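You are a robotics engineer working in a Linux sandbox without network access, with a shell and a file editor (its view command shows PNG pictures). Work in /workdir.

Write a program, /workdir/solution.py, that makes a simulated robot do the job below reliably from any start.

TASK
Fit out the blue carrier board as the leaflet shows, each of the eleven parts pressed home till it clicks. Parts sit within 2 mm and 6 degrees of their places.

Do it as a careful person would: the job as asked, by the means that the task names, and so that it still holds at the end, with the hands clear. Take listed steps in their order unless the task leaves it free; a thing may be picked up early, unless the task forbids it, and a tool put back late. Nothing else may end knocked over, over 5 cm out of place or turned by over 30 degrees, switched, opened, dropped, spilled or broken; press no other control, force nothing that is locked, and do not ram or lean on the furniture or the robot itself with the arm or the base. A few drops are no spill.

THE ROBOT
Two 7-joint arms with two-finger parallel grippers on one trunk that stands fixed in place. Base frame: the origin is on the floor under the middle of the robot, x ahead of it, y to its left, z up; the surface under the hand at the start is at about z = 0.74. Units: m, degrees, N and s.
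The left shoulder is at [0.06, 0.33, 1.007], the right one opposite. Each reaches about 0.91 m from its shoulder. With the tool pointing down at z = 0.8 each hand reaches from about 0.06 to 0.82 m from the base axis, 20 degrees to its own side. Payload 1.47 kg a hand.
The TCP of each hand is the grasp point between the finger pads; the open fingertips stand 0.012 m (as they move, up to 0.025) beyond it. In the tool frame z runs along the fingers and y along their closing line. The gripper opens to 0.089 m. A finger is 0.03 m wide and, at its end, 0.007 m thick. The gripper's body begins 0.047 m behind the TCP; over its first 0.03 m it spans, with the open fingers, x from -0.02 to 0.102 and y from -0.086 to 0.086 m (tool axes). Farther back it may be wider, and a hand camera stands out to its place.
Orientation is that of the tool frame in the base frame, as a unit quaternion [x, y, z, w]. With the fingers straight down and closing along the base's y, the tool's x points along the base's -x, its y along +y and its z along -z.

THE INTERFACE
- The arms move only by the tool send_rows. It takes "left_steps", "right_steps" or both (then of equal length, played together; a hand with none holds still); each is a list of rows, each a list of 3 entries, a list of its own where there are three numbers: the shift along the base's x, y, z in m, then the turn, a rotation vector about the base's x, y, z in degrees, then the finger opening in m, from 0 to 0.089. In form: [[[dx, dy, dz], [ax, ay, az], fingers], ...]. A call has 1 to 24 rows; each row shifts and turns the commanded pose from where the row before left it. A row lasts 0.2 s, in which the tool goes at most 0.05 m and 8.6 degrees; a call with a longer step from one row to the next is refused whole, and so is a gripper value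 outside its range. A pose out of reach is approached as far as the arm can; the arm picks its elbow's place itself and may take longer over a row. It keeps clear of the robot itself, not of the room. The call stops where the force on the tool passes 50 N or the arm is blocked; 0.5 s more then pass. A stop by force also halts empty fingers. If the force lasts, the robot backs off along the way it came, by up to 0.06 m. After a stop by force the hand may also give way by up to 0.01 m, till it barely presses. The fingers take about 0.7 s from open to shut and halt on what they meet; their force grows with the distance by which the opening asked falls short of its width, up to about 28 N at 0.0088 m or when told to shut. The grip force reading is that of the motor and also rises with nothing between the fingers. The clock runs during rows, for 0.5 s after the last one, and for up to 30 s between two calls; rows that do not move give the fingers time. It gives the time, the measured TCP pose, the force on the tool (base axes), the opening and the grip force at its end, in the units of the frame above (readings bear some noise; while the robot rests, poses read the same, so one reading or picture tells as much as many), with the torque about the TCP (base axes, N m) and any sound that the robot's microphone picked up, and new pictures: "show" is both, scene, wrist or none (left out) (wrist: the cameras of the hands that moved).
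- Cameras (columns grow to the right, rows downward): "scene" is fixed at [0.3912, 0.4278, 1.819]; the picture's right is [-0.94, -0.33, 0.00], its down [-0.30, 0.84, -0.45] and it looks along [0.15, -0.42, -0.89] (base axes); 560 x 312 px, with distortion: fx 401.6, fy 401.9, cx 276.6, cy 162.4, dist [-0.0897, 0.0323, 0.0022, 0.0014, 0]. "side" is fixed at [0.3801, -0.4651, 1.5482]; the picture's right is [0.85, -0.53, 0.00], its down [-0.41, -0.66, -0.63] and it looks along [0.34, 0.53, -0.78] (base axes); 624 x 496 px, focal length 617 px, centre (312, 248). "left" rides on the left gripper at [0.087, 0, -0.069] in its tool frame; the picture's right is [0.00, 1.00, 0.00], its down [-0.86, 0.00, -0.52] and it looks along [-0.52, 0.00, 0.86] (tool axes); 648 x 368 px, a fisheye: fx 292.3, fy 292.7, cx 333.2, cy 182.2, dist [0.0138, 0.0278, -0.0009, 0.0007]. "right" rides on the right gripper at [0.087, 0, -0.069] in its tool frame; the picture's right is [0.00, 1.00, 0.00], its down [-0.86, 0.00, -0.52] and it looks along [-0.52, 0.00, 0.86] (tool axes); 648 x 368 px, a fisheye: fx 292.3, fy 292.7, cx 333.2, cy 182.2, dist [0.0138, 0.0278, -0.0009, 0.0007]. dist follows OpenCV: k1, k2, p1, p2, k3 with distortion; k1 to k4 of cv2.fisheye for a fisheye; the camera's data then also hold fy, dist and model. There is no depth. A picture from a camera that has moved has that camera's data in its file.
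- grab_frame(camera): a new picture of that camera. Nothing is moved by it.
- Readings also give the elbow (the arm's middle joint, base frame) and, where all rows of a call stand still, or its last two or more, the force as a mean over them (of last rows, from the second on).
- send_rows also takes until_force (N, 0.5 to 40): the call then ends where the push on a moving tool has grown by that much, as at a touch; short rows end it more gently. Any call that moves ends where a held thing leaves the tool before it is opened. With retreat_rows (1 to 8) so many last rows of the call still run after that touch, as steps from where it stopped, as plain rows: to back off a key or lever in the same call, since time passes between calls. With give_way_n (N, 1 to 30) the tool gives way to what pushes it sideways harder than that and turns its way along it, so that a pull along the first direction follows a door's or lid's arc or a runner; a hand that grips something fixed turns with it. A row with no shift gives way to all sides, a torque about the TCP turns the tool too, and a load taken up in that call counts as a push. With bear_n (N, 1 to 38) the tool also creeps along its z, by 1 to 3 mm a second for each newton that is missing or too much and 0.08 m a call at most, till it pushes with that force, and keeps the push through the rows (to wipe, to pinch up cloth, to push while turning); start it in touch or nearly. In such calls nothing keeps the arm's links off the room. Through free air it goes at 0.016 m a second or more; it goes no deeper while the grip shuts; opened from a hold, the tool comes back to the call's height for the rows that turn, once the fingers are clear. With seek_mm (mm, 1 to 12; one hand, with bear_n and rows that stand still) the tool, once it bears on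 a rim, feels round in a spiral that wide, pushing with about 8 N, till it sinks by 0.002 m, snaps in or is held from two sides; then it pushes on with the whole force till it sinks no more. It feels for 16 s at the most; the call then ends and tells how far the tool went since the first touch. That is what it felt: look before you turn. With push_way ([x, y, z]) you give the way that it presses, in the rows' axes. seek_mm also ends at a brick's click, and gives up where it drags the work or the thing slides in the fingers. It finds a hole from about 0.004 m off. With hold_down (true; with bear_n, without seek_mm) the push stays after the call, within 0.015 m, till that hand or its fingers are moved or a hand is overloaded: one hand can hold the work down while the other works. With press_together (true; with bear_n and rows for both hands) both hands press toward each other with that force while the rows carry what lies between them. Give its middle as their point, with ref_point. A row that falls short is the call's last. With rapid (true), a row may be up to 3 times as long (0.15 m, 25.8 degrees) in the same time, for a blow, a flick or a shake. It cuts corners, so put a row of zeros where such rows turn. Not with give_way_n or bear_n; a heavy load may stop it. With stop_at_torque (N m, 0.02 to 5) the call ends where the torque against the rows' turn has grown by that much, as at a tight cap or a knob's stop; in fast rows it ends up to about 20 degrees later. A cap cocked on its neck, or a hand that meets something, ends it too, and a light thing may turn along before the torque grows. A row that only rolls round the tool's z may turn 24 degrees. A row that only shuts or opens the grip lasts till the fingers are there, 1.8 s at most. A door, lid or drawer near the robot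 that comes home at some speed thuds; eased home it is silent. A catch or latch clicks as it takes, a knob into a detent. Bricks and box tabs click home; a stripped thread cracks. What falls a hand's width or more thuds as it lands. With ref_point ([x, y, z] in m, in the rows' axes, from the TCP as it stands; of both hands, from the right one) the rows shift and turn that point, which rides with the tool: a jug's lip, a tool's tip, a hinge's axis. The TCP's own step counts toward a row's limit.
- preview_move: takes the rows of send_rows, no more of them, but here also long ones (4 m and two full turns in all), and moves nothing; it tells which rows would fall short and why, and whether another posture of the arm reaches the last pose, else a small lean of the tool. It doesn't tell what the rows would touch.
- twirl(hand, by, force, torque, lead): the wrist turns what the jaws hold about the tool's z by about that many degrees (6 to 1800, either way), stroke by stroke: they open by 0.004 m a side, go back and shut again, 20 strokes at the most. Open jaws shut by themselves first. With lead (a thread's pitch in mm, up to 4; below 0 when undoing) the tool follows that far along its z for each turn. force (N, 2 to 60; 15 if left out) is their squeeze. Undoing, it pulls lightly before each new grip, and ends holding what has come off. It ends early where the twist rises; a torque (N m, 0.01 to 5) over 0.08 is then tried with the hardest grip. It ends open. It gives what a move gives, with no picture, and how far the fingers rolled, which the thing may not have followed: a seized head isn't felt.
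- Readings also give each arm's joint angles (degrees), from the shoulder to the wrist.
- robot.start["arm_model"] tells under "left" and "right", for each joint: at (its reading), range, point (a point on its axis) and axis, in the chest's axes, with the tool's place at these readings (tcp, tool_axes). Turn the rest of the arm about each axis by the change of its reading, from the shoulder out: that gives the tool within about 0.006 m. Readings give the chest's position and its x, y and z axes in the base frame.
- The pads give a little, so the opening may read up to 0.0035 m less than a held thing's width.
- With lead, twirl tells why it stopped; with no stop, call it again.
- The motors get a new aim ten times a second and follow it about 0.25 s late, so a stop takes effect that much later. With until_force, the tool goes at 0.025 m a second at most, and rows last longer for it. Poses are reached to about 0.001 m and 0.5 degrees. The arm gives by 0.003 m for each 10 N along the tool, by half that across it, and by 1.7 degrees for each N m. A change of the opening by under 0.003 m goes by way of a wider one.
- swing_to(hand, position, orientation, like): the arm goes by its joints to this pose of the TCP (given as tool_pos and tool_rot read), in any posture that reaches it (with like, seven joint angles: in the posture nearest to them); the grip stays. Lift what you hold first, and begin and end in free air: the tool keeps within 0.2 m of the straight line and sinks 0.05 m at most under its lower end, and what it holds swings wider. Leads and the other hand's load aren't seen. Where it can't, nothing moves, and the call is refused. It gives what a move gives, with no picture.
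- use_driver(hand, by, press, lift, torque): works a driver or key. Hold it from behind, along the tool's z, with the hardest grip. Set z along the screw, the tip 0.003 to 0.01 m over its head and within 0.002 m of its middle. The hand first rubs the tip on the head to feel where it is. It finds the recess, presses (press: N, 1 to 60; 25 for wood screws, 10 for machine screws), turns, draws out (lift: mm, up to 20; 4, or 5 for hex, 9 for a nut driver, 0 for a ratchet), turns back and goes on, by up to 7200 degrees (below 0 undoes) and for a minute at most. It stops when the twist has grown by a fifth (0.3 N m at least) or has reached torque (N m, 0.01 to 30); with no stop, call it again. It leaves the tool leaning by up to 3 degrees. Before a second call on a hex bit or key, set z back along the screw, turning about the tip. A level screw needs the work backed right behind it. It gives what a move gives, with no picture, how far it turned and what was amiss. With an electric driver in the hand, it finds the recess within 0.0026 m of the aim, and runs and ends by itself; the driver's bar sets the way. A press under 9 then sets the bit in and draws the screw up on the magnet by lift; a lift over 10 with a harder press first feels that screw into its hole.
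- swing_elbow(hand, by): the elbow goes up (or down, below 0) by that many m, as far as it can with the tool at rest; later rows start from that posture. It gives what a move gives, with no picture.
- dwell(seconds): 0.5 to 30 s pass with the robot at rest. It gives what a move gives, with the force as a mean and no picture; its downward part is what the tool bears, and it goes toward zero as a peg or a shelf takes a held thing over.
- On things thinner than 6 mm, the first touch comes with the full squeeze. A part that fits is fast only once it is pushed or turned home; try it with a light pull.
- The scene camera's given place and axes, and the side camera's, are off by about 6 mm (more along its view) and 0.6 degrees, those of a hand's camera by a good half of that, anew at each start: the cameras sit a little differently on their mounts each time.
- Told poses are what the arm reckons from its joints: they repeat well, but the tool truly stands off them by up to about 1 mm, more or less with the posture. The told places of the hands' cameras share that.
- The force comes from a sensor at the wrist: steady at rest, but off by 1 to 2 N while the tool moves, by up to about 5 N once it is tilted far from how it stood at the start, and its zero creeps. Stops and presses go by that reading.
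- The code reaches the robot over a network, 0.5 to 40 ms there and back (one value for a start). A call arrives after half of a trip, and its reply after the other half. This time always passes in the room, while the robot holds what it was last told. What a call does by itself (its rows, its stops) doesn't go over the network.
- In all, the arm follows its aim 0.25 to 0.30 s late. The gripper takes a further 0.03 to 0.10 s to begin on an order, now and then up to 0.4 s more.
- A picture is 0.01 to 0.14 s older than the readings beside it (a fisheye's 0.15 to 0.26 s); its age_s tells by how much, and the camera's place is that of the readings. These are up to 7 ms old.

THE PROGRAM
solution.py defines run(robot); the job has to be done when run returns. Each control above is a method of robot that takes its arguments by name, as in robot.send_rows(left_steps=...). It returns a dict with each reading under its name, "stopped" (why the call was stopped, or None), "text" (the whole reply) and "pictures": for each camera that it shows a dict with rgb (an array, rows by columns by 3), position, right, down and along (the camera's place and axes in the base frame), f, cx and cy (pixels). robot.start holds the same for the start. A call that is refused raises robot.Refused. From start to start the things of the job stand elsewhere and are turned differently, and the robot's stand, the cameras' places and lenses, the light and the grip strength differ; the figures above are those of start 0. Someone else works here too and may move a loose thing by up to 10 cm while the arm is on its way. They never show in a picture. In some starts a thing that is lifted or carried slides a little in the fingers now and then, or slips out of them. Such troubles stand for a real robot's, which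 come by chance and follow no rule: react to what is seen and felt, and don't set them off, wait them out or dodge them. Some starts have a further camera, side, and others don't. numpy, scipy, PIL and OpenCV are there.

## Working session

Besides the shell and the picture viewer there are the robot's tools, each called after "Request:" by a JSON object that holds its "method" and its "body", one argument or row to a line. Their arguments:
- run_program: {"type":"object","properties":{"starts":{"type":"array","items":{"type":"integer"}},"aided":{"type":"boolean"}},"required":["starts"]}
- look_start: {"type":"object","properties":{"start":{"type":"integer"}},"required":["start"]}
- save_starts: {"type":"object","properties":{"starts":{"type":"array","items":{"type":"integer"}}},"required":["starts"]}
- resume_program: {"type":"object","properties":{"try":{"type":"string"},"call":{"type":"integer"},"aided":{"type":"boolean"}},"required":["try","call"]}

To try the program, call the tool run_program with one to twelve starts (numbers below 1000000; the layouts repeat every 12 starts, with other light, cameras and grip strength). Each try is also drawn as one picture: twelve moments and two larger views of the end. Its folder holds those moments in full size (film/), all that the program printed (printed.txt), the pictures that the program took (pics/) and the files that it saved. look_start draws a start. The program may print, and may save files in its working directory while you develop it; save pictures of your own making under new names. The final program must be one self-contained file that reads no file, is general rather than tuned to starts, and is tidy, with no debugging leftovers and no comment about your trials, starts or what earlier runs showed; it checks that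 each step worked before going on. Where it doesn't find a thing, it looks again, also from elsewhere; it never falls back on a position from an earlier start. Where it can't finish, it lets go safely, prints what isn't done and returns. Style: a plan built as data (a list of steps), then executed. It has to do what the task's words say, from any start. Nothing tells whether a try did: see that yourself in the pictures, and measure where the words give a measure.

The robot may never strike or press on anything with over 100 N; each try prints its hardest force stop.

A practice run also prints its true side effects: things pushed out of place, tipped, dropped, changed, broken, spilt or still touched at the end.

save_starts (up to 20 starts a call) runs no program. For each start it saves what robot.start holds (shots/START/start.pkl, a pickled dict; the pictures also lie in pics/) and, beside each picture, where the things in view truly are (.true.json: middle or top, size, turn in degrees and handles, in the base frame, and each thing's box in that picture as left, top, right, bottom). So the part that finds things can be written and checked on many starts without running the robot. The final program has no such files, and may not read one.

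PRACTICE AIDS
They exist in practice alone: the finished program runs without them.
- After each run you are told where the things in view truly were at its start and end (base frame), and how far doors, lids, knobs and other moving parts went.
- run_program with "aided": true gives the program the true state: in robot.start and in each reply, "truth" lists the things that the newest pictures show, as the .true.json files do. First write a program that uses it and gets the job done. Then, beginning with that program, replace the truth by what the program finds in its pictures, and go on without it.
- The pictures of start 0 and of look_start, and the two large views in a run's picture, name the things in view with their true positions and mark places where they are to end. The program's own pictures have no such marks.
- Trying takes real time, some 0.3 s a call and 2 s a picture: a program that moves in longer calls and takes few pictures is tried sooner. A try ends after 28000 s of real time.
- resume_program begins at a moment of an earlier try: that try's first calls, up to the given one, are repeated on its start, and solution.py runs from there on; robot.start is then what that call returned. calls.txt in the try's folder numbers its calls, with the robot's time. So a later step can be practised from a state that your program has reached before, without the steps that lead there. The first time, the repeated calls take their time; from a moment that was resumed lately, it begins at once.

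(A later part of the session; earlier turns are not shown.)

```bash
cd /workdir && cat src/10_geometry.py src/20_models.py src/25_parts.py
```

```text
"""Fits out the carrier board: finds the eleven parts, stands up those that lie, and presses each home."""
import itertools
from dataclasses import dataclass, field

import cv2
import numpy as np
from scipy import ndimage
from scipy.spatial.transform import Rotation

MM = 0.001
DEG = np.pi / 180
EX, EY, EZ = np.eye(3)


class Trouble(Exception):
    """A step did not work out as it should."""


# ---------------------------------------------------------------- poses (4 x 4 matrices)

def spin(axis, angle):
    """The matrix of a turn about a unit axis, in radians."""
    x, y, z = axis
    cross = np.array([[0, -z, y], [z, 0, -x], [-y, x, 0]])
    return np.eye(3) + np.sin(angle) * cross + (1 - np.cos(angle)) * cross @ cross


def pose(place=(0, 0, 0), axes=None):
    T = np.eye(4)
    T[:3, 3] = place
    if axes is not None:
        T[:3, :3] = axes
    return T


def turned(axis, degrees):
    return pose(axes=spin(axis, degrees * DEG))


def inverse(T):
    return pose(-T[:3, :3].T @ T[:3, 3], T[:3, :3].T)


def carry(T, points):
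    return points @ T[:3, :3].T + T[:3, 3]


def shifted(T, by):
    """The pose moved along the base axes."""
    return pose(T[:3, 3] + by, T[:3, :3])


def twist(v):
    """The pose given by a shift and a rotation vector."""
    angle = np.linalg.norm(v[3:])
    return pose(v[:3], spin(v[3:] / angle, angle) if angle > 1e-12 else None)


def nudged(T, v):
    """The pose shifted and turned about its own origin, along the outer axes."""
    return pose(T[:3, 3] + v[:3], twist(v)[:3, :3] @ T[:3, :3])


def difference(A, B):
    """The shift and rotation vector that nudge pose A into pose B."""
    return np.r_[B[:3, 3] - A[:3, 3], Rotation.from_matrix(B[:3, :3] @ A[:3, :3].T).as_rotvec()]


def gap(A, B):
    """How far two poses are apart, in m and degrees."""
    v = difference(A, B)
    return np.linalg.norm(v[:3]), np.linalg.norm(v[3:]) / DEG


def unit(v):
    return v / (np.linalg.norm(v, axis=-1, keepdims=True) + 1e-12)


def spread(shift_mm, turn_deg):
    """Standard deviations of a pose."""
    return np.r_[np.ones(3) * shift_mm * MM, np.ones(3) * turn_deg * DEG]


# ---------------------------------------------------------------- shapes

COLOURS = {
    "table": (190, 190, 190), "pcb": (72, 93, 142), "black": (46, 46, 46), "chip": (75, 74, 74),
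    "cream": (225, 218, 200), "white": (240, 245, 250), "steel": (160, 160, 160), "mirror": (200, 202, 205),
    "red": (200, 80, 70), "yellow": (225, 205, 90), "green": (85, 160, 90), "orange": (225, 145, 85),
    "blue": (85, 126, 205), "purple": (145, 98, 172), "grey": (150, 149, 148), "gold": (185, 155, 85),
    "copper": (165, 102, 66), "wood": (207, 163, 109), "card": (66, 108, 72), "navy": (61, 82, 138),
    "finger": (35, 34, 33), "coin": (180, 180, 180), "unknown": (128, 128, 128),
}
PAINT = {name: index for index, name in enumerate(COLOURS)}
SHADES = np.log((np.array(list(COLOURS.values())) + 12) / 202.0)
TINT = unit(np.array([[2, -1, -1], [0, 1, -1]])).T


def box(x, y, z, colour):
    """A box in mm; x and y are each a (from, to) pair or a width about zero."""
    x, y = [(-a / 2, a / 2) if np.isscalar(a) else a for a in (x, y)]
    return (x[0], y[0], z[0]), (x[1], y[1], z[1]), colour


def about(middle, width):
    return middle - width / 2, middle + width / 2


class Shape:
    """Coloured boxes, with sample points on their edges and faces."""

    def __init__(self, boxes, step=1.5):
        self.low = np.array([b[0] for b in boxes]) * MM
        self.high = np.array([b[1] for b in boxes]) * MM
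        self.paint = np.array([PAINT[b[2]] for b in boxes])
        self.bounds = np.array([self.low.min(0), self.high.max(0)])
        self.middle = self.bounds.mean(0)
        self.radius = np.linalg.norm(self.bounds[1] - self.middle)
        self.corners = np.array([c for a, b in zip(self.low, self.high) for c in itertools.product(*zip(a, b))])
        if step:
            self.edges, self.ways = self._sample_edges(step * MM)
            self.faces = self._sample_faces(2 * step * MM)

    @staticmethod
    def _ticks(a, b, step):
        count = max(1, round((b - a) / step))
        return a + (np.arange(count) + 0.5) * (b - a) / count

    def _sample_edges(self, step):
        points, ways = [], []
        for low, high in zip(self.low, self.high):
            for axis in np.flatnonzero(high - low > step):
                spans = list(zip(low, high))
                spans[axis] = self._ticks(low[axis], high[axis], step)
                new = list(itertools.product(*spans))
                points += new
                ways += [np.eye(3)[axis]] * len(new)
        return np.array(points), np.array(ways)

    def _sample_faces(self, step):
        points = []
        for low, high in zip(self.low, self.high):
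            for axis in range(3):
                spans = [self._ticks(a, b, step) for a, b in zip(low, high)]
                spans[axis] = (low[axis], high[axis])
                points += itertools.product(*spans)
        return np.array(points)

    def hit(self, eye, rays):
        """Distance, paint and face axis where unit rays first meet the shape."""
        scale = 1 / np.where(np.abs(rays) < 1e-9, 1e-9, rays)
        entry, near, far = [], -np.inf, np.inf
        for axis in range(3):
            a = np.outer(scale[:, axis], self.low[:, axis] - eye[axis])
            b = np.outer(scale[:, axis], self.high[:, axis] - eye[axis])
            entry.append(np.minimum(a, b))
            near, far = np.maximum(near, entry[-1]), np.minimum(far, np.maximum(a, b))
        near[(near > far) | (near < 0)] = np.inf
        rows, first = np.arange(len(rays)), near.argmin(1)
        return near[rows, first], self.paint[first], np.argmax([e[rows, first] for e in entry], 0)

    def clearance(self, points):
        """The distance of each point from the shape; below zero inside it."""
        out = np.maximum(self.low - points[:, None], points[:, None] - self.high)
        return (np.linalg.norm(np.maximum(out, 0), axis=2) + np.minimum(out.max(2), 0)).min(1)


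def within_reach(shape, T, point, reach):
    return np.linalg.norm(carry(T, shape.middle) - point) < shape.radius + reach


def trace(scene, eye, points):
    """Distance, paint and a face tag of what is seen toward each point; a scene lists (shape, pose)."""
    rays = unit(points - eye)
    depth = np.full(len(rays), np.inf)
    paint, tag = np.full(len(rays), PAINT["table"]), np.full(len(rays), -1)
    for index, (shape, T) in enumerate(scene):
        to_middle = carry(T, shape.middle) - eye
        near = np.flatnonzero(to_middle @ to_middle - (rays @ to_middle) ** 2 < shape.radius ** 2)
        if len(near):
            distance, colour, axis = shape.hit(carry(inverse(T), eye), rays[near] @ T[:3, :3])
            first = distance < depth[near]
            near = near[first]
            depth[near], paint[near], tag[near] = distance[first], colour[first], (index * 3 + axis)[first]
    return depth, paint, tag


# ---------------------------------------------------------------- the hand

CAMERA = pose((0.087, 0, -0.069), np.array([[0, 1, 0], [-0.8562, 0, -0.5166], [-0.5166, 0, 0.8562]]).T)
DOWN = np.diag([-1.0, 1.0, -1.0])


def tip_length(opening):
    """How far the fingertips stand beyond the TCP; they swing on an arc."""
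    return np.sqrt(0.0544 ** 2 - (opening / 2 - 0.009) ** 2) - 0.029


def finger_boxes(opening):
    tip, half = tip_length(opening) / MM, opening / 2 / MM
    boxes = []
    for sign in (-1, 1):
        def span(a, b):
            return sorted((sign * (half + a), sign * (half + b)))
        boxes += [box(28.4, span(0, 1.5), (tip - 37.6, tip), "finger"),
                  box(30, span(1.5, 7.7), (tip - 38, tip), "finger"),
                  box(19, span(7.7, 12.8), (tip - 38, tip - 8), "finger"),
                  box(32, span(1, 20), (tip - 56, tip - 37), "unknown"),
                  box(32, span(-8, 42), (tip - 80, tip - 49), "unknown")]
    return boxes


# ---------------------------------------------------------------- the bench

def board_boxes():
    boxes = [box(229, 171, (-1.6, 0), "pcb")]
    for y in (60, 20, -20, -60):
        boxes += [box(about(70, 72), about(y, 9.4), (0, 9), "black"), box(about(-8, 12.4), about(y, 12.4), (0, 0.05), "chip")]
    boxes += [box(about(-84, 45.2), about(60, 9.8), (0, 9.5), "cream"), box(about(-92, 24), about(20, 17), (0, 10.3), "black"),
              box(about(-92, 21.8), about(-20, 8), (0, 10.3), "black"), box(about(-92, 21.8), about(-60, 8), (0, 10.3), "black"),
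              box(about(-47, 23.2), about(-20, 8.6), (0, 8.4), "cream"), box(about(-47, 13.7), about(-60, 7.4), (0, 9.4), "steel"),
              box(about(-50, 23.8), about(26, 23.8), (0, 1.5), "mirror"),
              box((-67.5, -65.2), about(26, 35), (0, 3.5), "black"), box((-34.8, -32.5), about(26, 35), (0, 3.5), "black"),
              box(about(-50, 35), (8.5, 10.8), (0, 3.5), "black"), box(about(-50, 35), (41.2, 43.5), (0, 3.5), "black"),
              box(229, (85.5, 91.4), (-20, 0.2), "steel"), box(229, (-91.4, -85.5), (-20, 0.2), "steel"),
              box(229, (91, 103), (-20, -18), "steel"), box(229, (-103, -91), (-20, -18), "steel")]
    return boxes


TABLE_HEIGHT, BOARD_HEIGHT, HOLDER_HEIGHT = 0.74, 0.02, 0.014
BOARD = Shape(board_boxes(), 3)
UNDER_BOARD = Shape([box(210, 171, (-25, 0), "unknown")], 0)
HOLDERS = {Shape([box(length, 72, (0, HOLDER_HEIGHT / MM), "wood")], 3): slots
           for length, slots in ((275, (-92, -2.5, 2.5, 92)), (140, (-40, 40)))}
LEAFLET = Shape([box((0, 3), 420, (0, 14), "white"), box((0, 3), (-210, -203), (14, 90), "white"), box((0, 3), (203, 210), (14, 90), "white"),
                 box((0, 3), 406, (14, 90), "unknown"), box((0, 3), 420, (90, 300), "unknown")], 5)
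CASE = Shape([box(93, 34, (0, 82), "cream")], 3)


# ---------------------------------------------------------------- the parts
# Each is drawn as it sits on the board: the origin is in the middle of its shoulder, and its contacts point down.

def module_boxes(colour):
    return ([box((-32.7, 33), 8, (0, 35.6), colour), box((-32.5, -23.8), 8, (35.6, 40), "white"),
             box((-31, -14.5), 1.6, (-7, 0), "gold"), box((-11.5, 31), 1.6, (-7, 0), "gold")]
            + [box(about(31.2 - 6.23 * k, 3.4), 8, (35.6, 40), colour) for k in range(9)])


def fuse_boxes(colour):
    return [box(18.3, 5, (0, 12.5), colour), box(19.2, 6, (12.5, 15), colour),
            box((-7.4, -1.9), 1.4, (-6.7, 0), "mirror"), box((1.9, 7.4), 1.4, (-6.7, 0), "mirror")]


def cooler_boxes():
    return [box(30, 30, (0, 3), "copper")] + [box(about(3.57 * k, 1.4), 30, (3, 18), "copper") for k in range(-4, 5)]


def relay_boxes():
    return [box(22.6, 15.6, (0, 25.9), "grey"), box((-8.2, -1.8), 1.6, (-7, 0), "gold"), box((4.4, 8.1), 1.6, (-7, 0), "gold")]


def power_boxes():
    return [box(42, 1.6, (3, 30), "card"), box(42, 10, (0, 4), "chip"), box(40, (0.8, 5), (4, 29.5), "mirror"),
            box((-17.5, 5.5), 1.6, (-7, 0), "gold"), box((9.5, 17.5), 1.6, (-7, 0), "gold"),
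            box((3.8, 18.2), (-6.5, -0.8), (9, 25), "grey")] + [box(about(x, 4), (-5.2, -0.8), (4, 26), "navy") for x in (-16.7, -9.7, -2.7)]


def clock_boxes():
    return [box(26, 1.6, (3, 28), "card"), box(26, 6, (0, 3), "black"), box(23.6, (0.8, 3), (3, 27), "black"),
            box(19, (-3.8, -0.8), (9, 23), "coin"), box(12, (-3.8, -0.8), (6, 26), "coin"),
            box((-8, 1.5), 1.6, (-6, 0), "gold"), box((3.5, 8), 1.6, (-6, 0), "gold")]


def radio_boxes():
    return [box(15.6, 7.7, (0, 31.8), "purple"), box(8, 2.4, (-7, 0), "mirror")]


@dataclass(eq=False)
class Part:
    """A part, its seat on the board, and how far above its shoulder the fingertips end when they fit it."""
    name: str
    shape: Shape
    seat: np.ndarray
    tips: float
    slotted: bool = False
    reversible: bool = False
    stances: tuple = (0, 1)
    pose: np.ndarray = None
    home: bool = False


def make_parts():
    def part(name, boxes, seat, tips, **kind):
        return Part(name, Shape(boxes, 1.0), pose(np.array(seat) * MM), tips * MM, **kind)

    parts = [part(f"{colour} module", module_boxes(colour), (70, y, 9.1), 20, slotted=True)
             for colour, y in (("red", 60), ("yellow", 20), ("green", -20), ("orange", -60))]
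    parts += [part("cooler", cooler_boxes(), (-50, 26, 1.5), 7, reversible=True, stances=(2,)),
              part("radio", radio_boxes(), (-47, -60, 9.4), 15, slotted=True),
              part("clock", clock_boxes(), (-47, -20, 8.4), 11, slotted=True),
              part("relay", relay_boxes(), (-92, 20, 10.2), 13),
              part("power module", power_boxes(), (-84, 60, 9.3), 14),
              part("blue fuse", fuse_boxes("blue"), (-92, -60, 10.2), 7.5, reversible=True),
              part("red fuse", fuse_boxes("red"), (-92, -20, 10.2), 7.5, reversible=True)]
    return {p.name: p for p in parts}
```

```bash
cd /workdir && cat src/30_vision.py src/35_search.py
```

```text
# ---------------------------------------------------------------- pictures

@dataclass
class Lens:
    """How a hand camera sits on its mount, and how its arm's reckoning sits in the common frame."""
    mount: np.ndarray = field(default_factory=lambda: np.zeros(6))
    frame: np.ndarray = field(default_factory=pose)


class View:
    """A picture from a hand camera, with the pose of the camera and the gripper in front of it."""

    def __init__(self, picture, opening, lens):
        u, _, v = np.linalg.svd(np.column_stack([picture["right"], picture["down"], picture["along"]]))
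        self.told = pose(picture["position"], u @ v)
        self.opening, self.lens, self.offset = opening, lens, np.zeros(6)
        self.fingers, self.others = Shape(finger_boxes(opening), 0), []
        self.focal = np.array([picture["f"], picture["fy"]])
        self.centre = np.array([picture["cx"], picture["cy"]])
        self.bend = np.array(picture["dist"])
        self.image = cv2.GaussianBlur(picture["rgb"].astype(np.float32), (0, 0), 0.6)
        self.white = self._table_colour()

    def _table_colour(self):
        """The commonest pale colour in the picture."""
        pixels = self.image[::3, ::3].reshape(-1, 3)
        pixels = pixels[(pixels.max(1) < 250) & (pixels.min(1) > 50)]
        hue = np.log(pixels[:, [0, 2]] / pixels[:, 1:2])
        count, a, b = np.histogram2d(*hue.T, bins=35, range=[(-0.25, 0.4), (-0.4, 0.25)])
        i, j = np.unravel_index(ndimage.gaussian_filter(count, 1).argmax(), count.shape)
        return np.median(pixels[np.abs(hue - [a[i:i + 2].mean(), b[j:j + 2].mean()]).max(1) < 0.05], 0)

    @property
    def tool(self):
        return self.lens.frame @ nudged(self.told, self.offset) @ inverse(CAMERA)

    @property
    def camera(self):
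        return self.tool @ CAMERA @ twist(self.lens.mount)

    @property
    def scene(self):
        """What of the robot stands in this view."""
        return [(self.fingers, self.tool)] + self.others

    @property
    def eye(self):
        return self.camera[:3, 3]

    def _distorted(self, angle):
        return angle * np.polyval(np.r_[self.bend[::-1], 1], angle ** 2)

    def pixels(self, local):
        """The pixels of points given in the camera's own axes."""
        across = np.hypot(local[..., 0], local[..., 1]) + 1e-12
        scale = self._distorted(np.arctan2(across, local[..., 2])) / across
        return local[..., :2] * scale[..., None] * self.focal + self.centre

    def project(self, points):
        return self.pixels(carry(inverse(self.camera), points))

    def rays(self, pixels):
        flat = (pixels - self.centre) / self.focal
        radius, angles = np.linalg.norm(flat, axis=-1, keepdims=True), np.linspace(0, 1.5, 300)
        angle = np.interp(radius, self._distorted(angles), angles)
        return np.concatenate([unit(flat) * np.sin(angle), np.cos(angle)], -1) @ self.camera[:3, :3].T

    def free_range(self, scene):
        """How far each pixel sees before it meets something of the scene; zero where it sees nothing."""
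        rows, columns = self.image.shape[:2]
        pixels = np.dstack(np.meshgrid(np.arange(1.5, columns, 4), np.arange(1.5, rows, 4)))
        depth = trace(scene, self.eye, self.eye + self.rays(pixels).reshape(-1, 3))[0].reshape(pixels.shape[:2])
        depth = (depth.clip(0, 9) * self.inside(pixels, 2)).astype(np.float32)
        return cv2.resize(cv2.erode(depth, np.ones((3, 3))), (columns, rows), interpolation=cv2.INTER_NEAREST)

    def inside(self, pixels, margin=3):
        size = np.array(self.image.shape[1::-1])
        return (((pixels > margin) & (pixels < size - 1 - margin)).all(-1)
                & (np.linalg.norm(pixels - self.centre, axis=-1) < 325 - margin))

    def sample(self, pixels):
        """The colours at a two-dimensional array of pixels."""
        pixels = pixels.astype(np.float32)
        return cv2.remap(self.image, pixels[..., 0], pixels[..., 1], cv2.INTER_CUBIC, borderMode=cv2.BORDER_REPLICATE)

    def shades(self, colours):
        """Colours as logarithms against the table's."""
        return np.log((np.maximum(colours, 0) * (190 / self.white) + 12) / 202)


def visible_edges(shape, T, eye, scene, keep):
    """Which of these edge points show from the eye, with a step across each and the paints on its two sides."""
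    scene, points = [(shape, T)] + scene, carry(T, shape.edges)
    distance = np.linalg.norm(points - eye, axis=1)
    keep = keep[trace(scene, eye, points[keep])[0] > distance[keep] - 0.1 * MM]
    across = np.cross(unit(points[keep] - eye), shape.ways[keep] @ T[:3, :3].T)
    side = unit(across) * distance[keep, None] * 0.0024
    _, paint_a, tag_a = trace(scene, eye, points[keep] + side)
    _, paint_b, tag_b = trace(scene, eye, points[keep] - side)
    real = (((paint_a != paint_b) | (tag_a != tag_b)) & (np.linalg.norm(across, axis=1) > 0.25)
            & (np.maximum(paint_a, paint_b) < PAINT["coin"]))
    return keep[real], side[real] @ T[:3, :3], np.column_stack([paint_a, paint_b])[real]


def visible_faces(shape, T, eye, scene):
    """The points on the shape's faces that show from the eye, their paints, and which of them face upward."""
    points = carry(T, shape.faces)
    depth, paint, tag = trace([(shape, T)] + scene, eye, points)
    seen = (np.abs(depth - np.linalg.norm(points - eye, axis=1)) < 0.1 * MM) & (paint != PAINT["unknown"])
    return points[seen], paint[seen], np.abs(T[2, tag[seen] % 3]) > 0.7


def likeness(shades, paint, slack=1.0):
    """How well colours agree with a paint, from 0 to 1; glare may pale a colour, but does not change its hue."""
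    seen, own = shades @ TINT, SHADES[paint] @ TINT
    chroma = np.linalg.norm(own, axis=-1)
    along = (seen * unit(own)).sum(-1).clip(0.6 * chroma, 1.6 * chroma)
    tolerance = slack * np.where(chroma > 0.15, 0.04 + 0.17 * along, 0.17)
    lighter = shades.mean(-1) - SHADES[paint].mean(-1)
    return np.exp(-((seen - unit(own) * along[..., None]) ** 2).sum(-1) / tolerance ** 2
                  - ((lighter - lighter.clip(-0.85, 0.7 / slack)) / 0.4) ** 2)


class Outline:
    """The edges of a shape that a view should show, and the picture's edges next to them."""

    def __init__(self, view, shape, T, scene):
        self.view = view
        in_picture = view.inside(view.project(carry(T, shape.edges)))
        keep, self.sides, self.paints = visible_edges(shape, T, view.eye, scene, np.flatnonzero(in_picture))
        self.points, self.ways = shape.edges[keep], shape.ways[keep]
        self.crease = self.paints[:, 0] == self.paints[:, 1]
        step = SHADES[self.paints[:, 0]] - SHADES[self.paints[:, 1]]
        shading = np.where((self.paints == PAINT["mirror"]).any(1), 1.5, 0.55)[:, None]
        self.contrasts = unit(np.array([step + shading, step - shading]))

    def place(self, local):
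        """Pixels, tangents and normals of the edge points, given the shape's pose in the camera."""
        at = self.view.pixels(carry(local, self.points))
        along = unit(self.view.pixels(carry(local, self.points + self.ways * 0.1 * MM)) - at)
        side = self.view.pixels(carry(local, self.points + self.sides)) - at
        return at, along, unit(side - along * (side * along).sum(1, keepdims=True))

    def measure(self, local, reach):
        """Looks along each normal for the best edge of the right colours within reach pixels."""
        at, along, self.normals = self.place(local)
        steps = np.arange(-reach - 1.5, reach + 1.6, 0.5)
        line = at[:, None] + steps[:, None] * self.normals[:, None]
        colours = np.mean([self.view.sample(line + k * along[:, None]) for k in (-1.5, -0.5, 0.5, 1.5)], 0)
        slope = (colours[:, 4:] - colours[:, :-4]) / self.view.white
        strength = np.einsum("nsc,knc->kns", slope, self.contrasts).max(0).clip(0)
        level = (colours[:, 4:] + colours[:, :-4]).mean(2) / self.view.white.mean() / 2
        relative = strength / (level.clip(0) + 0.15)
        steps = steps[3:-3]
        peak = (strength[:, 1:-1] >= strength[:, :-2]) & (strength[:, 1:-1] > strength[:, 2:])
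        merit = peak * relative[:, 1:-1] / (relative[:, 1:-1] + 0.3) * np.exp(-(steps / reach) ** 2)
        rows, best = np.arange(len(at)), merit.argmax(1)
        a, b, c = (strength[rows, best + k] for k in range(3))
        offset = steps[best] + (0.25 * (a - c) / np.minimum(a - 2 * b + c, -1e-9)).clip(-0.25, 0.25)
        self.found = at + offset[:, None] * self.normals
        sharp = (peak[rows, best] * relative[rows, best + 1]) ** 2
        self.weights = sharp / (sharp + 0.12 ** 2) * np.where(self.crease, 0.4 if reach < 2.5 else 0.02, 1.0)

    def misfit(self, local):
        return ((self.view.pixels(carry(local, self.points)) - self.found) * self.normals).sum(1)

    def support(self, local):
        """How many of the edge points lie on an edge in the picture, and how many should."""
        if not len(self.points):
            return np.zeros(2)
        self.measure(local, 2.0)
        return np.array([self.weights @ np.exp(-(self.misfit(local) / 0.9) ** 2),
                         np.where(self.crease, 0.4, 1.0).sum()])


def adjust(outlines, locate, values, deviations, reaches):
    """Fits parameters, with a prior about zero, so that the outlines lie on the pictures' edges.

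    locate(values) gives, for each outline, the pose of its shape in its camera.
    """
    values = values.copy()
    for reach in reaches:
        poses = locate(values)
        used = [i for i, outline in enumerate(outlines) if len(outline.points) > 3]
        if not used:
            break
        for i in used:
            outlines[i].measure(poses[i], reach)

        def misfits(at):
            return np.concatenate([outlines[i].misfit(at[i]) for i in used])

        errors = misfits(poses)
        slopes = np.column_stack([(misfits(locate(values + 1e-6 * e)) - errors) / 1e-6 for e in np.eye(len(values))])
        trust = np.concatenate([outlines[i].weights * min(1.0, 150 / len(outlines[i].points)) for i in used])
        change = np.zeros(len(values))
        for _ in range(4):
            weights = trust / (1 + ((errors + slopes @ change) / (0.2 + 0.2 * reach)) ** 2) / (0.6 + 0.2 * reach) ** 2
            normal = slopes.T @ (slopes * weights[:, None]) + np.diag(deviations ** -2.0)
            change = -np.linalg.solve(normal, slopes.T @ (weights * errors) + values / deviations ** 2)
        values += change
    return values


def fit(views, shape, T, scene, deviations, reaches=(5, 3, 2, 1.5)):
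    """The pose near T at which a shape agrees best with the views, and how well it agrees there."""
    cameras, values = [inverse(view.camera) for view in views], np.zeros(6)
    for stage in (reaches[:-1], reaches[-2:]):
        outlines = [Outline(view, shape, nudged(T, values), view.scene + scene) for view in views]
        values = adjust(outlines, lambda v: [camera @ nudged(T, v) for camera in cameras], values, deviations, stage)
    T = nudged(T, values)
    found, due = sum((outline.support(camera @ T) for outline, camera in zip(outlines, cameras)), np.zeros(2))
    alike, total = 0.0, 1.0
    for view in views:
        points, paint, upward = visible_faces(shape, T, view.eye, view.scene + scene)
        pixels = view.project(points)
        if len(pixels):
            weights = view.inside(pixels) * np.where(upward, 1.0, min(0.5, 0.5 * (upward.sum() + 3) / len(upward)))
            shades, slack = view.shades(view.sample(pixels[None])[0]), np.where(upward, 1.0, 2.0)
            lit_by_wood = shades - np.outer(~upward, SHADES[PAINT["wood"]])
            alike += weights @ np.maximum(likeness(shades, paint, slack), likeness(lit_by_wood, paint, slack))
            total += weights.sum()
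    return Match(T, found / (due + 8), alike / total)


@dataclass
class Match:
    pose: np.ndarray
    edges: float
    colour: float

    @property
    def merit(self):
        return self.edges ** 1.3 * self.colour ** 0.7


# ---------------------------------------------------------------- searching

class Chart:
    """Several views laid onto level planes: where they agree on edges and colours at each height."""

    def __init__(self, views, scene, centre, half, cell):
        self.cell, self.low = cell, np.asarray(centre[:2]) - half
        self.size = np.ceil(2 * np.asarray(half) * np.ones(2) / cell / 8).astype(int) * 8
        self.sources = [(view, view.shades(view.image).astype(np.float32), view.free_range(view.scene + scene))
                        for view in views]
        self.maps = {}

    def _lay(self, layer):
        rows, columns = self.size
        x, y = np.meshgrid(*(a + (np.arange(n // 8 + 2) * 8 - 4.5) * self.cell for a, n in zip(self.low, self.size)),
                           indexing="ij")
        points = np.dstack([x, y, np.full_like(x, layer * 2 * self.cell)])
        total, weights = np.zeros((rows, columns, 5), np.float32), np.full((rows, columns, 1), 2, np.float32)
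        for view, shades, free in self.sources:
            distance = np.linalg.norm(points - view.eye, axis=2)
            worth = ((view.eye[2] - points[..., 2]) / distance) ** 3 / distance ** 2
            u, v, distance, worth = (cv2.resize(a.astype(np.float32), None, fx=8, fy=8)[8:-8, 8:-8]
                                     for a in (*view.project(points).transpose(2, 0, 1), distance, worth))
            worth = (worth * (cv2.remap(free, u, v, cv2.INTER_NEAREST) > distance - 0.008))[..., None]
            laid = cv2.GaussianBlur(cv2.remap(shades, u, v, cv2.INTER_LINEAR, borderMode=cv2.BORDER_REPLICATE), (0, 0), 0.7)
            dx, dy = (cv2.Sobel(laid, -1, *order, scale=0.125) for order in ((0, 1), (1, 0)))
            xx, xy, yy = (cv2.transform(a * b, np.ones((1, 3)) / 3) for a, b in ((dx, dx), (dx, dy), (dy, dy)))
            energy = xx + yy + 0.04 ** 2
            total += cv2.merge([laid, (xx - yy) / energy, 2 * xy / energy]) * worth
            weights += worth
        total /= weights
        self.maps[layer, "shades"] = total[..., :3].astype(np.float16)
        for way in range(8):
            edge = total[..., 3] * np.cos(way * np.pi / 4) + total[..., 4] * np.sin(way * np.pi / 4)
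            self.maps[layer, way] = (edge * 60).astype(np.int8)

    def map(self, layer, channel):
        """Channels below 8 are edges by their direction; the others are paints."""
        if (layer, 0) not in self.maps:
            self._lay(layer)
        if (layer, channel) not in self.maps:
            shades = self.maps[layer, "shades"].astype(np.float32)
            self.maps[layer, channel] = (likeness(shades, channel - 8, 1.2) * 55).astype(np.int8)
        return self.maps[layer, channel]

    @staticmethod
    def _pattern(shape, T):
        """What marks a shape from above: points on its edges with their directions, and points of its paints."""
        eye = carry(T, shape.middle) + [0.001, 0.002, 0.4]
        flat = np.flatnonzero(np.abs(shape.ways @ T[2, :3]) < 0.75)
        keep, _, paints = visible_edges(shape, T, eye, [], flat)
        if (paints[:, 0] != paints[:, 1]).any():
            keep = keep[(paints[:, 0] != paints[:, 1]) | (np.arange(len(keep)) % 3 == 0)]
        ways = shape.ways[keep] @ T[:3, :3].T
        faces, paint, _ = visible_faces(shape, T, eye, [])
        a, b = (np.random.default_rng(0).permutation(len(v)) for v in (keep, faces))
        a, b = np.resize(a, 70), np.resize(b, 35)
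        return np.r_[carry(T, shape.edges[keep[a]]), faces[b]], np.arctan2(ways[a, 0], -ways[a, 1]), paint[b]

    def search(self, shape, stances, yaws, count=6, allowed=lambda T: True):
        """The likeliest poses of a shape; each stance is tried at every yaw and at every place."""
        rim = int(shape.radius / self.cell) + 2
        first, last = np.array([rim, rim]), self.size - rim
        if (last <= first).any():
            return []
        found = []
        for stance in stances:
            stance = shifted(stance, -carry(stance, shape.middle) * [1, 1, 0])
            points, normals, paints = self._pattern(shape, stance)
            layers = np.rint(points[:, 2] / (2 * self.cell)).astype(int).tolist()
            best, which = np.zeros(last - first, np.int16), np.zeros(last - first, np.int16)
            for yaw in yaws:
                cells = np.rint(carry(turned(EZ, yaw), points)[:, :2] / self.cell).astype(int)
                channels = np.r_[np.rint((normals + yaw * DEG) / (np.pi / 8)).astype(int) % 8, paints + 8].tolist()
                score = np.zeros_like(best)
                for layer, channel, (a, b), (c, d) in zip(layers, channels, (first + cells).tolist(), (last + cells).tolist()):
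                    score += self.map(layer, channel)[a:c, b:d]
                which[score > best] = yaw
                np.maximum(best, score, out=best)
            peaks = np.argwhere(best == cv2.dilate(best, np.ones((5, 5))))
            for i, j in peaks[np.argsort(-best[tuple(peaks.T)])[:25 * count]]:
                place = np.r_[self.low + (first + (i, j)) * self.cell, 0]
                found.append((best[i, j], shifted(turned(EZ, which[i, j]) @ stance, place)))
        best, apart = [], min(0.3 * rim, 12) * self.cell
        for _, T in sorted(found, key=lambda entry: -entry[0]):
            if len(best) < count and all(np.any(np.array(gap(T, other)) > (apart, 15)) for other in best) and allowed(T):
                best.append(T)
        return best
```

```bash
cd /workdir && cat src/40_arm.py src/50_bench.py
```

```text
# ---------------------------------------------------------------- the arms

JOINT_STIFFNESS = np.array([1500, 1500, 1000, 1000, 1000, 800, 800])
WIDE_OPEN, HOVER, TRAVEL_HEIGHT = 0.089, 0.055, 0.9


class Linkage:
    """Forward and closed-form inverse kinematics of one arm, whose joints turn about z and y in turn."""

    def __init__(self, start, side):
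        model = start["arm_model"][side]
        self.limits = np.radians(model["range"])
        T, points, axes = pose(start["chest position"]), [], []
        for point, axis, angle in zip(np.array(model["point"]), unit(np.array(model["axis"])), np.radians(model["at"])):
            points.append(carry(T, point))
            axes.append(T[:3, :3] @ axis)
            T = T @ pose(point, spin(axis, -angle)) @ pose(-point)
        tool = T @ pose(model["tcp"], np.array(model["tool_axes"]).T)
        self.signs = np.round(np.sum(axes, 1))
        self.shoulder, self.rest = points[0], np.round(tool[:3, :3])
        self.upper, self.fore, self.hand = (v * [1, 0, 1] for v in (
            points[3] - points[0], points[4] - points[3], tool[:3, 3] - points[4]))
        self.span = np.linalg.norm(self.upper) + np.linalg.norm(self.fore)

    def tool(self, joints):
        R, place = np.eye(3), self.shoulder
        for index, angle in enumerate(joints * self.signs):
            R = R @ spin(EY if index % 2 else EZ, angle)
            place = place + R @ {2: self.upper, 3: self.fore, 5: self.hand}.get(index, np.zeros(3))
        return pose(place, R @ self.rest)

    def postures(self, T, slack=0.006):
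        """Joint angles that reach the pose with some slack, and how awkward each set is."""
        def turns(axes, *angles):
            return Rotation.from_euler(axes, np.column_stack(angles)).as_matrix()

        def pitch(v):
            return np.arctan2(v[..., 0], v[..., 2])

        roll = np.tile(np.arange(-168, 169, 3) * DEG, 2)
        flipped = np.arange(len(roll)) >= len(roll) // 2
        wrist_axes = T[:3, :3] @ self.rest.T @ turns("Z", -roll)
        reach = T[:3, 3] - wrist_axes @ self.hand - self.shoulder
        length = np.linalg.norm(reach, axis=1)
        upper, fore = np.linalg.norm(self.upper), np.linalg.norm(self.fore)
        elbow = (np.arccos(((length ** 2 - upper ** 2 - fore ** 2) / (2 * upper * fore)).clip(-1, 1))
                 + pitch(self.upper) - pitch(self.fore))
        in_fore = turns("Y", -elbow) @ self.upper + self.fore
        in_wrist = np.einsum("nij,ni->nj", wrist_axes, reach)
        sine = -in_wrist[:, 1] / in_fore[:, 0]
        forearm = np.arcsin(sine.clip(-1, 1))
        forearm = np.where(flipped, np.copysign(np.pi, forearm) - forearm, forearm)
        wrist = np.arctan2(np.cos(forearm) * in_fore[:, 0], in_fore[:, 2]) - pitch(in_wrist)
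        wrist = (wrist + np.pi) % (2 * np.pi) - np.pi
        R = wrist_axes @ turns("YZY", -wrist, -forearm, -elbow)
        first = np.column_stack([np.arctan2(R[:, 1, 2], R[:, 0, 2]), np.arccos(R[:, 2, 2].clip(-1, 1)),
                                 np.arctan2(R[:, 2, 1], -R[:, 2, 0])])
        back = np.abs(first[:, 2]) > np.pi / 2
        first[back] = first[back] * [1, -1, 1] - np.copysign(np.pi, first[back]) * [1, 0, 1]
        joints = np.column_stack([first, elbow, forearm, wrist, roll]) * self.signs
        room = np.minimum(joints - self.limits[:, 0], self.limits[:, 1] - joints).min(1)
        good = (length < self.span - slack) & (np.abs(sine) < 1) & (room > 6 * DEG)
        awkward = (0.5 * first[:, 2] ** 2 + 0.3 * forearm ** 2 + 0.3 * (first[:, 0] - np.arctan2(reach[:, 1], reach[:, 0])) ** 2
                   + 5 * (0.45 - room).clip(0) + 20 * (0.03 - (R @ self.upper)[:, 2]).clip(0)
                   + 20 * (-0.12 - reach[:, 2]).clip(0) + 20 * (length - self.span + 0.03).clip(0))
        return joints[good], awkward[good]

    def posture(self, T, near, pull=0.15):
        """The best joint angles for the pose, drawn toward some others, and their cost; or None."""
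        joints, awkward = self.postures(T)
        if not len(joints):
            return None
        cost = awkward + pull * np.linalg.norm(joints - near, axis=1)
        return joints[cost.argmin()], cost.min()

    def give(self, joints):
        """How the tool shifts and turns for each newton and newton metre on it."""
        T = self.tool(joints)
        slopes = np.column_stack([difference(T, self.tool(joints + 1e-5 * e)) / 1e-5 for e in np.eye(7)])
        return slopes / JOINT_STIFFNESS @ slopes.T


def between(A, B, step=0.04, turn=8.0):
    """The poses after A on the straight way to B."""
    length, angle = gap(A, B)
    count = int(max(1, np.ceil(length / step), np.ceil(angle / turn)))
    return [nudged(A, difference(A, B) * k / count) for k in range(1, count + 1)]


def aimed(place, yaw=0.0, lean=0.0):
    """A tool pose pointing down, turned by yaw, with its tips leant away from the robot."""
    return pose(place, spin(-EY, lean * DEG) @ spin(EZ, yaw * DEG) @ DOWN)


class Arm:
    """One arm: what it reads and holds, and its plain moves."""

    def __init__(self, robot, side):
        self.robot, self.side, self.sign = robot, side, 1 if side == "left" else -1
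        self.linkage, self.lens = Linkage(robot.start, side), Lens()
        self.bias, self.asked, self.heard = np.zeros(6), WIDE_OPEN, []
        self.part, self.held = None, None
        self.note(robot.start)

    def note(self, reply):
        self.reading = pose(reply[f"{self.side}_tool_pos"], Rotation.from_quat(reply[f"{self.side}_tool_rot"]).as_matrix())
        self.opening = reply[f"{self.side}_grip_width"]
        self.force = np.array(reply[f"{self.side}_wrist_force"])
        self.joints = np.radians(reply[f"{self.side}_joint angles"])
        self.heard += [line for line in reply["text"].splitlines() if line.startswith("heard")]
        return reply["stopped"]

    @property
    def tool(self):
        return nudged(self.reading, self.bias)

    def send(self, rows, **options):
        """Plays rows of shift and turn; returns why they were stopped, if they were."""
        rows = [[v[:3].tolist(), (v[3:] / DEG).tolist(), float(self.asked)] for v in rows]
        for first in range(0, len(rows), 24):
            stopped = self.note(self.robot.send_rows(**{f"{self.side}_steps": rows[first:first + 24]}, **options))
            if stopped:
                return stopped
        return None

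    def follow(self, path, **options):
        path = [self.tool] + path
        return self.send([difference(a, b) for a, b in zip(path, path[1:])], **options)

    def move(self, *goals, step=0.04):
        """Goes straight through each goal in turn, in free air."""
        path = [self.tool]
        for goal in goals:
            path += between(path[-1], goal, step)
        stopped = self.follow(path[1:])
        if stopped:
            raise Trouble(f"the {self.side} arm was stopped: {stopped}")

    def feel(self, goal, slow=0.008):
        """Goes to the goal till it touches something, and over the last stretch gently; tells whether it touched."""
        length = gap(self.tool, goal)[0]
        near = nudged(goal, difference(goal, self.tool) * min(1.0, slow / length))
        path = between(self.tool, near, 0.005, 3) if length > slow else []
        return self.follow(path + between(near, goal, 0.002, 3), until_force=3.5) is not None

    def fingers(self, opening):
        self.asked = min(opening, WIDE_OPEN)
        self.send([np.zeros(6)])

    def rest(self, seconds=0.5):
        self.note(self.robot.dwell(seconds=seconds))

    def look(self):
        self.rest()
        view = View(self.robot.grab_frame(camera=self.side)["pictures"][self.side], self.opening, self.lens)
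        self.bias = difference(self.reading, view.tool)
        return view

    def effort(self, T, way=EZ):
        """How awkward it is to come to a pose along a way; infinite where that cannot be done."""
        there = self.linkage.posture(T, self.joints, 0.0)
        before = there and self.linkage.posture(shifted(T, way * HOVER), there[0], 3.0)
        return there[1] if before and np.abs(before[0] - there[0]).max() < 45 * DEG else np.inf

    def raised(self, T, height):
        """The pose lifted to a height, and drawn toward the shoulder as far as that needs."""
        T = shifted(T, EZ * max(0.0, height - T[2, 3]))
        inward = unit((self.linkage.shoulder - T[:3, 3]) * [1, 1, 0])
        for back in np.arange(0, 0.1, 0.01):
            if len(self.linkage.postures(shifted(T, inward * back))[0]):
                return shifted(T, inward * back)
        return T

    def swing(self, goal, joints):
        goal = nudged(goal, -self.bias)
        try:
            stopped = self.note(self.robot.swing_to(hand=self.side, position=goal[:3, 3].tolist(), like=(joints / DEG).tolist(),
                                                    orientation=Rotation.from_matrix(goal[:3, :3]).as_quat().tolist()))
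        except self.robot.Refused as refusal:
            stopped = refusal
        if stopped:
            raise Trouble(f"the {self.side} arm could not swing: {stopped}")

    def travel(self, goal, height=TRAVEL_HEIGHT):
        """Goes up, across and down to a goal; by a swing where the arm's posture has to change much."""
        posture = self.linkage.posture(goal, self.joints)
        if not posture:
            raise Trouble(f"the {self.side} arm cannot reach {goal[:3, 3].round(2)}")
        if np.abs(posture[0] - self.joints).max() < 50 * DEG:
            close = gap(self.tool, goal)[0] < 0.03
            self.move(*([] if close else [self.raised(self.tool, height), self.raised(goal, height)]), goal)
            if np.all(np.array(gap(self.tool, goal)) < (0.005, 2)):
                return
        heights = [self.linkage.tool(q)[2, 3] for q in np.linspace(self.joints, posture[0], 12)]
        height += min(0.06, min(heights[0], heights[-1]) - min(heights))
        if self.tool[2, 3] < height - 0.005:
            self.move(self.raised(self.tool, height))
        above = self.raised(goal, height)
        self.swing(above, (self.linkage.posture(above, posture[0], 3.0) or posture)[0])
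        if gap(above, goal)[0] > 0.001:
            self.move(goal)


# ---------------------------------------------------------------- calibration

def fit_mount(views):
    """Fits a camera's mount to the edges of its own fingers."""
    fingers, lens = Shape(finger_boxes(views[0].opening), 2), views[0].lens
    outlines, tries = [Outline(view, fingers, view.tool, []) for view in views], []

    def locate(v):
        return [inverse(CAMERA @ twist(v))] * len(views)

    for shift in itertools.product((-5, 0, 5), (-5, 0, 5), (-13, -6.5, 0, 6.5, 13)):
        mount = adjust(outlines, locate, np.r_[shift, 0, 0, 0] * MM, spread((3.5, 3.5, 6), 0.3), (8, 6, 4, 3, 2))
        tries.append((sum(outline.support(locate(mount)[0])[0] for outline in outlines), mount))
    lens.mount = max(tries, key=lambda entry: entry[0])[1]


def calibrate(views, board):
    """Fits one camera's mount and the board's pose together; gives that pose and how well it agrees."""
    fingers, lens = Shape(finger_boxes(views[0].opening), 2), views[0].lens
    deviations = np.r_[spread((3.5, 3.5, 6), 0.5), spread((8, 8, 3), (0.15, 0.15, 3)), np.tile(spread(0.2, 0.06), len(views))]
    values = np.r_[lens.mount, np.zeros(len(deviations) - 6)]

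    def locate(v):
        on_board = [inverse(nudged(view.told, v[12 + 6 * k:18 + 6 * k]) @ twist(v[:6])) @ nudged(board, v[6:12])
                    for k, view in enumerate(views)]
        return on_board + [inverse(CAMERA @ twist(v[:6]))] * len(views)

    for reaches in ((8, 6, 4), (4, 3, 2), (2, 1.5)):
        outlines = [Outline(view, BOARD, nudged(board, values[6:12]), view.scene) for view in views]
        outlines += [Outline(view, fingers, view.tool, []) for view in views]
        values = adjust(outlines, locate, values, deviations, reaches)
        lens.mount = values[:6]
    for view, offset in zip(views, values[12:].reshape(-1, 6)):
        view.offset = offset
    found, due = sum(outline.support(local) for outline, local in zip(outlines[:len(views)], locate(values)))
    return nudged(board, values[6:12]), found / due


# ---------------------------------------------------------------- what is known of the bench

SIDES_UP = [turned(EX, 90), turned(EX, -90), pose(), turned(EX, 180), turned(EY, 90), turned(EY, -90)]
LOOSE, STANDING = spread((2, 2, 1), (4, 4, 5)), spread((1.5, 1.5, 0.2), (1, 1, 2))
NO_MATCH = Match(None, 0.0, 0.0)


def levelled(T):
    return pose(T[:3, 3], spin(EZ, np.arctan2(T[1, 0], T[0, 0])))


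def resting(shape, T, floor):
    """The pose raised or lowered till the shape touches a level floor."""
    return shifted(T, EZ * (floor - carry(T, shape.corners)[:, 2].min()))


def best_of(matches):
    return max(matches, key=lambda match: match.merit, default=NO_MATCH)


class Bench:
    """The board, the holders, the tall things nearby and the parts, as far as they have been seen."""

    def __init__(self):
        self.parts = make_parts()
        self.table, self.board, self.holders, self.tall = TABLE_HEIGHT, None, {}, []

    def scene(self, but=None):
        return ([(BOARD, self.board)] + list(self.holders.items()) + self.tall
                + [(p.shape, p.pose) for p in self.parts.values() if p.pose is not None and p is not but])

    def seat(self, part):
        return self.board @ part.seat

    def find_board(self, views):
        chart = Chart(views, [], (0.58, 0), 0.4, 3 * MM)
        guesses = chart.search(BOARD, [pose(EZ * (self.table + BOARD_HEIGHT))], range(0, 360, 3), count=3)
        best = best_of(fit(views, BOARD, T @ turned(EZ, turn), [], spread((8, 8, 4), (0.5, 0.5, 3)), (10, 7, 5, 3, 2))
                       for T in guesses for turn in (0, 180))
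        self.board = levelled(best.pose) if best.merit > 0.17 else None
        return self.board is not None

    def register(self, groups):
        """Calibrates each hand's views and brings both arms into one frame, with the board level in it."""
        boards = []
        for views in groups:
            views[0].lens.frame = pose()
            board, agreement = calibrate(views, self.board)
            if agreement < 0.4:
                raise Trouble("the board's edges do not agree between the views")
            boards.append(board)
        self.board = levelled(nudged(boards[0], difference(*boards) / 2))
        self.table = self.board[2, 3] - BOARD_HEIGHT
        for views, board in zip(groups, boards):
            views[0].lens.frame = self.board @ inverse(board)

    def find_thing(self, shape, stance, yaws, views, chart, others):
        """The best match for something that stands on the table, clear of the others."""
        guesses = chart.search(shape, [shifted(stance, EZ * self.table)], yaws, count=5,
                               allowed=lambda T: not self.clashes(shape, T, others))
        return best_of(fit(self.best_views(views, shape, T, others), shape, T, others, spread((8, 8, 0.3), (0.1, 0.1, 3)), (10, 7, 5, 3, 2))
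                       for T in guesses)

    def find_holders(self, views, chart):
        """Places the holders that the views show; what stands in one moves along with it."""
        for shape in HOLDERS:
            others = [(BOARD, self.board)] + [thing for thing in self.holders.items() if thing[0] is not shape]
            match = self.find_thing(shape, pose(), range(0, 180, 2), views, chart, others)
            if match.merit > 0.3:
                self.holders[shape] = match.pose

    def find_tall_things(self, views, chart):
        self.tall = []
        for shape, stance, yaws in ((LEAFLET, pose(EZ * 5 * MM) @ turned(EY, 30), range(-20, 21)), (CASE, pose(), range(0, 180, 3))):
            match = self.find_thing(shape, stance, yaws, views, chart, self.scene())
            self.log = match
            if match.merit > 0.2:
                self.tall.append((shape, match.pose))

    def clashes(self, shape, T, others):
        """Whether the body of a shape would lie inside the table or another thing."""
        points = carry(T, shape.faces[shape.faces[:, 2] >= 0][::3])
        points += 0.15 * (points.mean(0) - points)
        return (points[:, 2].min() < self.table - 0.003
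                or any((other.clearance(carry(inverse(at), points)) < -0.0005).mean() > 0.1
                       for other, at in [(UNDER_BOARD, self.board)] + others if within_reach(other, at, points[0], shape.radius * 2)))

    @staticmethod
    def best_views(views, shape, T, others, count=4):
        """The views that show most of a shape."""
        points = carry(T, shape.faces[::max(1, len(shape.faces) // 25)])
        worth = []
        for view in views:
            distance = np.linalg.norm(points - view.eye, axis=1)
            clear = trace(view.scene + others, view.eye, points)[0] > distance - 0.003
            worth.append((clear * view.inside(view.project(points)) * np.abs(view.eye[2] - points[:, 2]) / distance ** 3).sum())
        return [views[k] for k in np.argsort(worth)[::-1][:count] if worth[k] > 0.2 * max(worth)]

    def in_holder(self, T):
        return T[2, 2] > 0.99 and abs(T[2, 3] - self.table - HOLDER_HEIGHT) < 0.002

    def refine(self, part, views, T, deviations=None):
        others = self.scene(part)
        views = self.best_views(views, part.shape, T, others)
        if deviations is None:
            deviations = STANDING if self.in_holder(T) else LOOSE
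        match = fit(views, part.shape, T, others, deviations, (4, 3, 2, 1.5))
        return NO_MATCH if self.clashes(part.shape, match.pose, others) else match

    def polish(self, part, views, match, deviations=None):
        """The best of a match and its look-alikes: the part turned over, turned round, or shifted by one of its ribs."""
        middle = pose(part.shape.middle)
        axes = (EZ,) if abs(match.pose[2, 2]) > 0.7 else (EZ, EY, EX)
        alikes = [middle @ turned(axis, 180) @ inverse(middle) for axis in axes] + [pose(EX * x * MM) for x in (-6.3, -3.6, 3.6, 6.3)]
        for _ in range(4):
            rival = best_of(self.refine(part, views, match.pose @ T, deviations) for T in alikes)
            if rival.merit < match.merit + 0.005:
                break
            match = rival
        return match

    def guesses(self, part, chart):
        """Batches of poses that a part may have, likeliest first, each with the merit that settles the matter."""
        def allowed(T):
            return not self.clashes(part.shape, T, self.scene(part))

        def on_chart(stances):
            return chart.search(part.shape, [resting(part.shape, T, self.table) for T in stances], range(0, 360, 6), count=8, allowed=allowed)

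        if part.slotted:
            slots = [T @ pose((x * MM, y * MM, HOLDER_HEIGHT)) for shape, T in self.holders.items() for x in HOLDERS[shape] for y in (-21, 21)]
            yield [T @ turned(EZ, yaw) for T in slots for yaw in (0, 180) if allowed(T)], 0.17
        usual = [SIDES_UP[k] for k in part.stances]
        yield on_chart(usual), 0.27
        yield on_chart([turned(axis, angle) @ T for T in usual for axis in (EX, EY) for angle in (-25, 25)]), 0.27
        yield on_chart([T for k, T in enumerate(SIDES_UP) if k not in part.stances]), 0.27

    def find(self, part, views, chart):
        """The best match for a part in a holder or on the chart."""
        best = NO_MATCH
        for guesses, enough in self.guesses(part, chart):
            matches = sorted((self.refine(part, views, T) for T in guesses), key=lambda match: -match.merit)
            best = best_of([best] + [self.polish(part, views, match) for match in matches[:2]
                                     if match.merit > max(0.08, 0.8 * matches[0].merit)])
            if best.merit > enough:
                break
        return best
```

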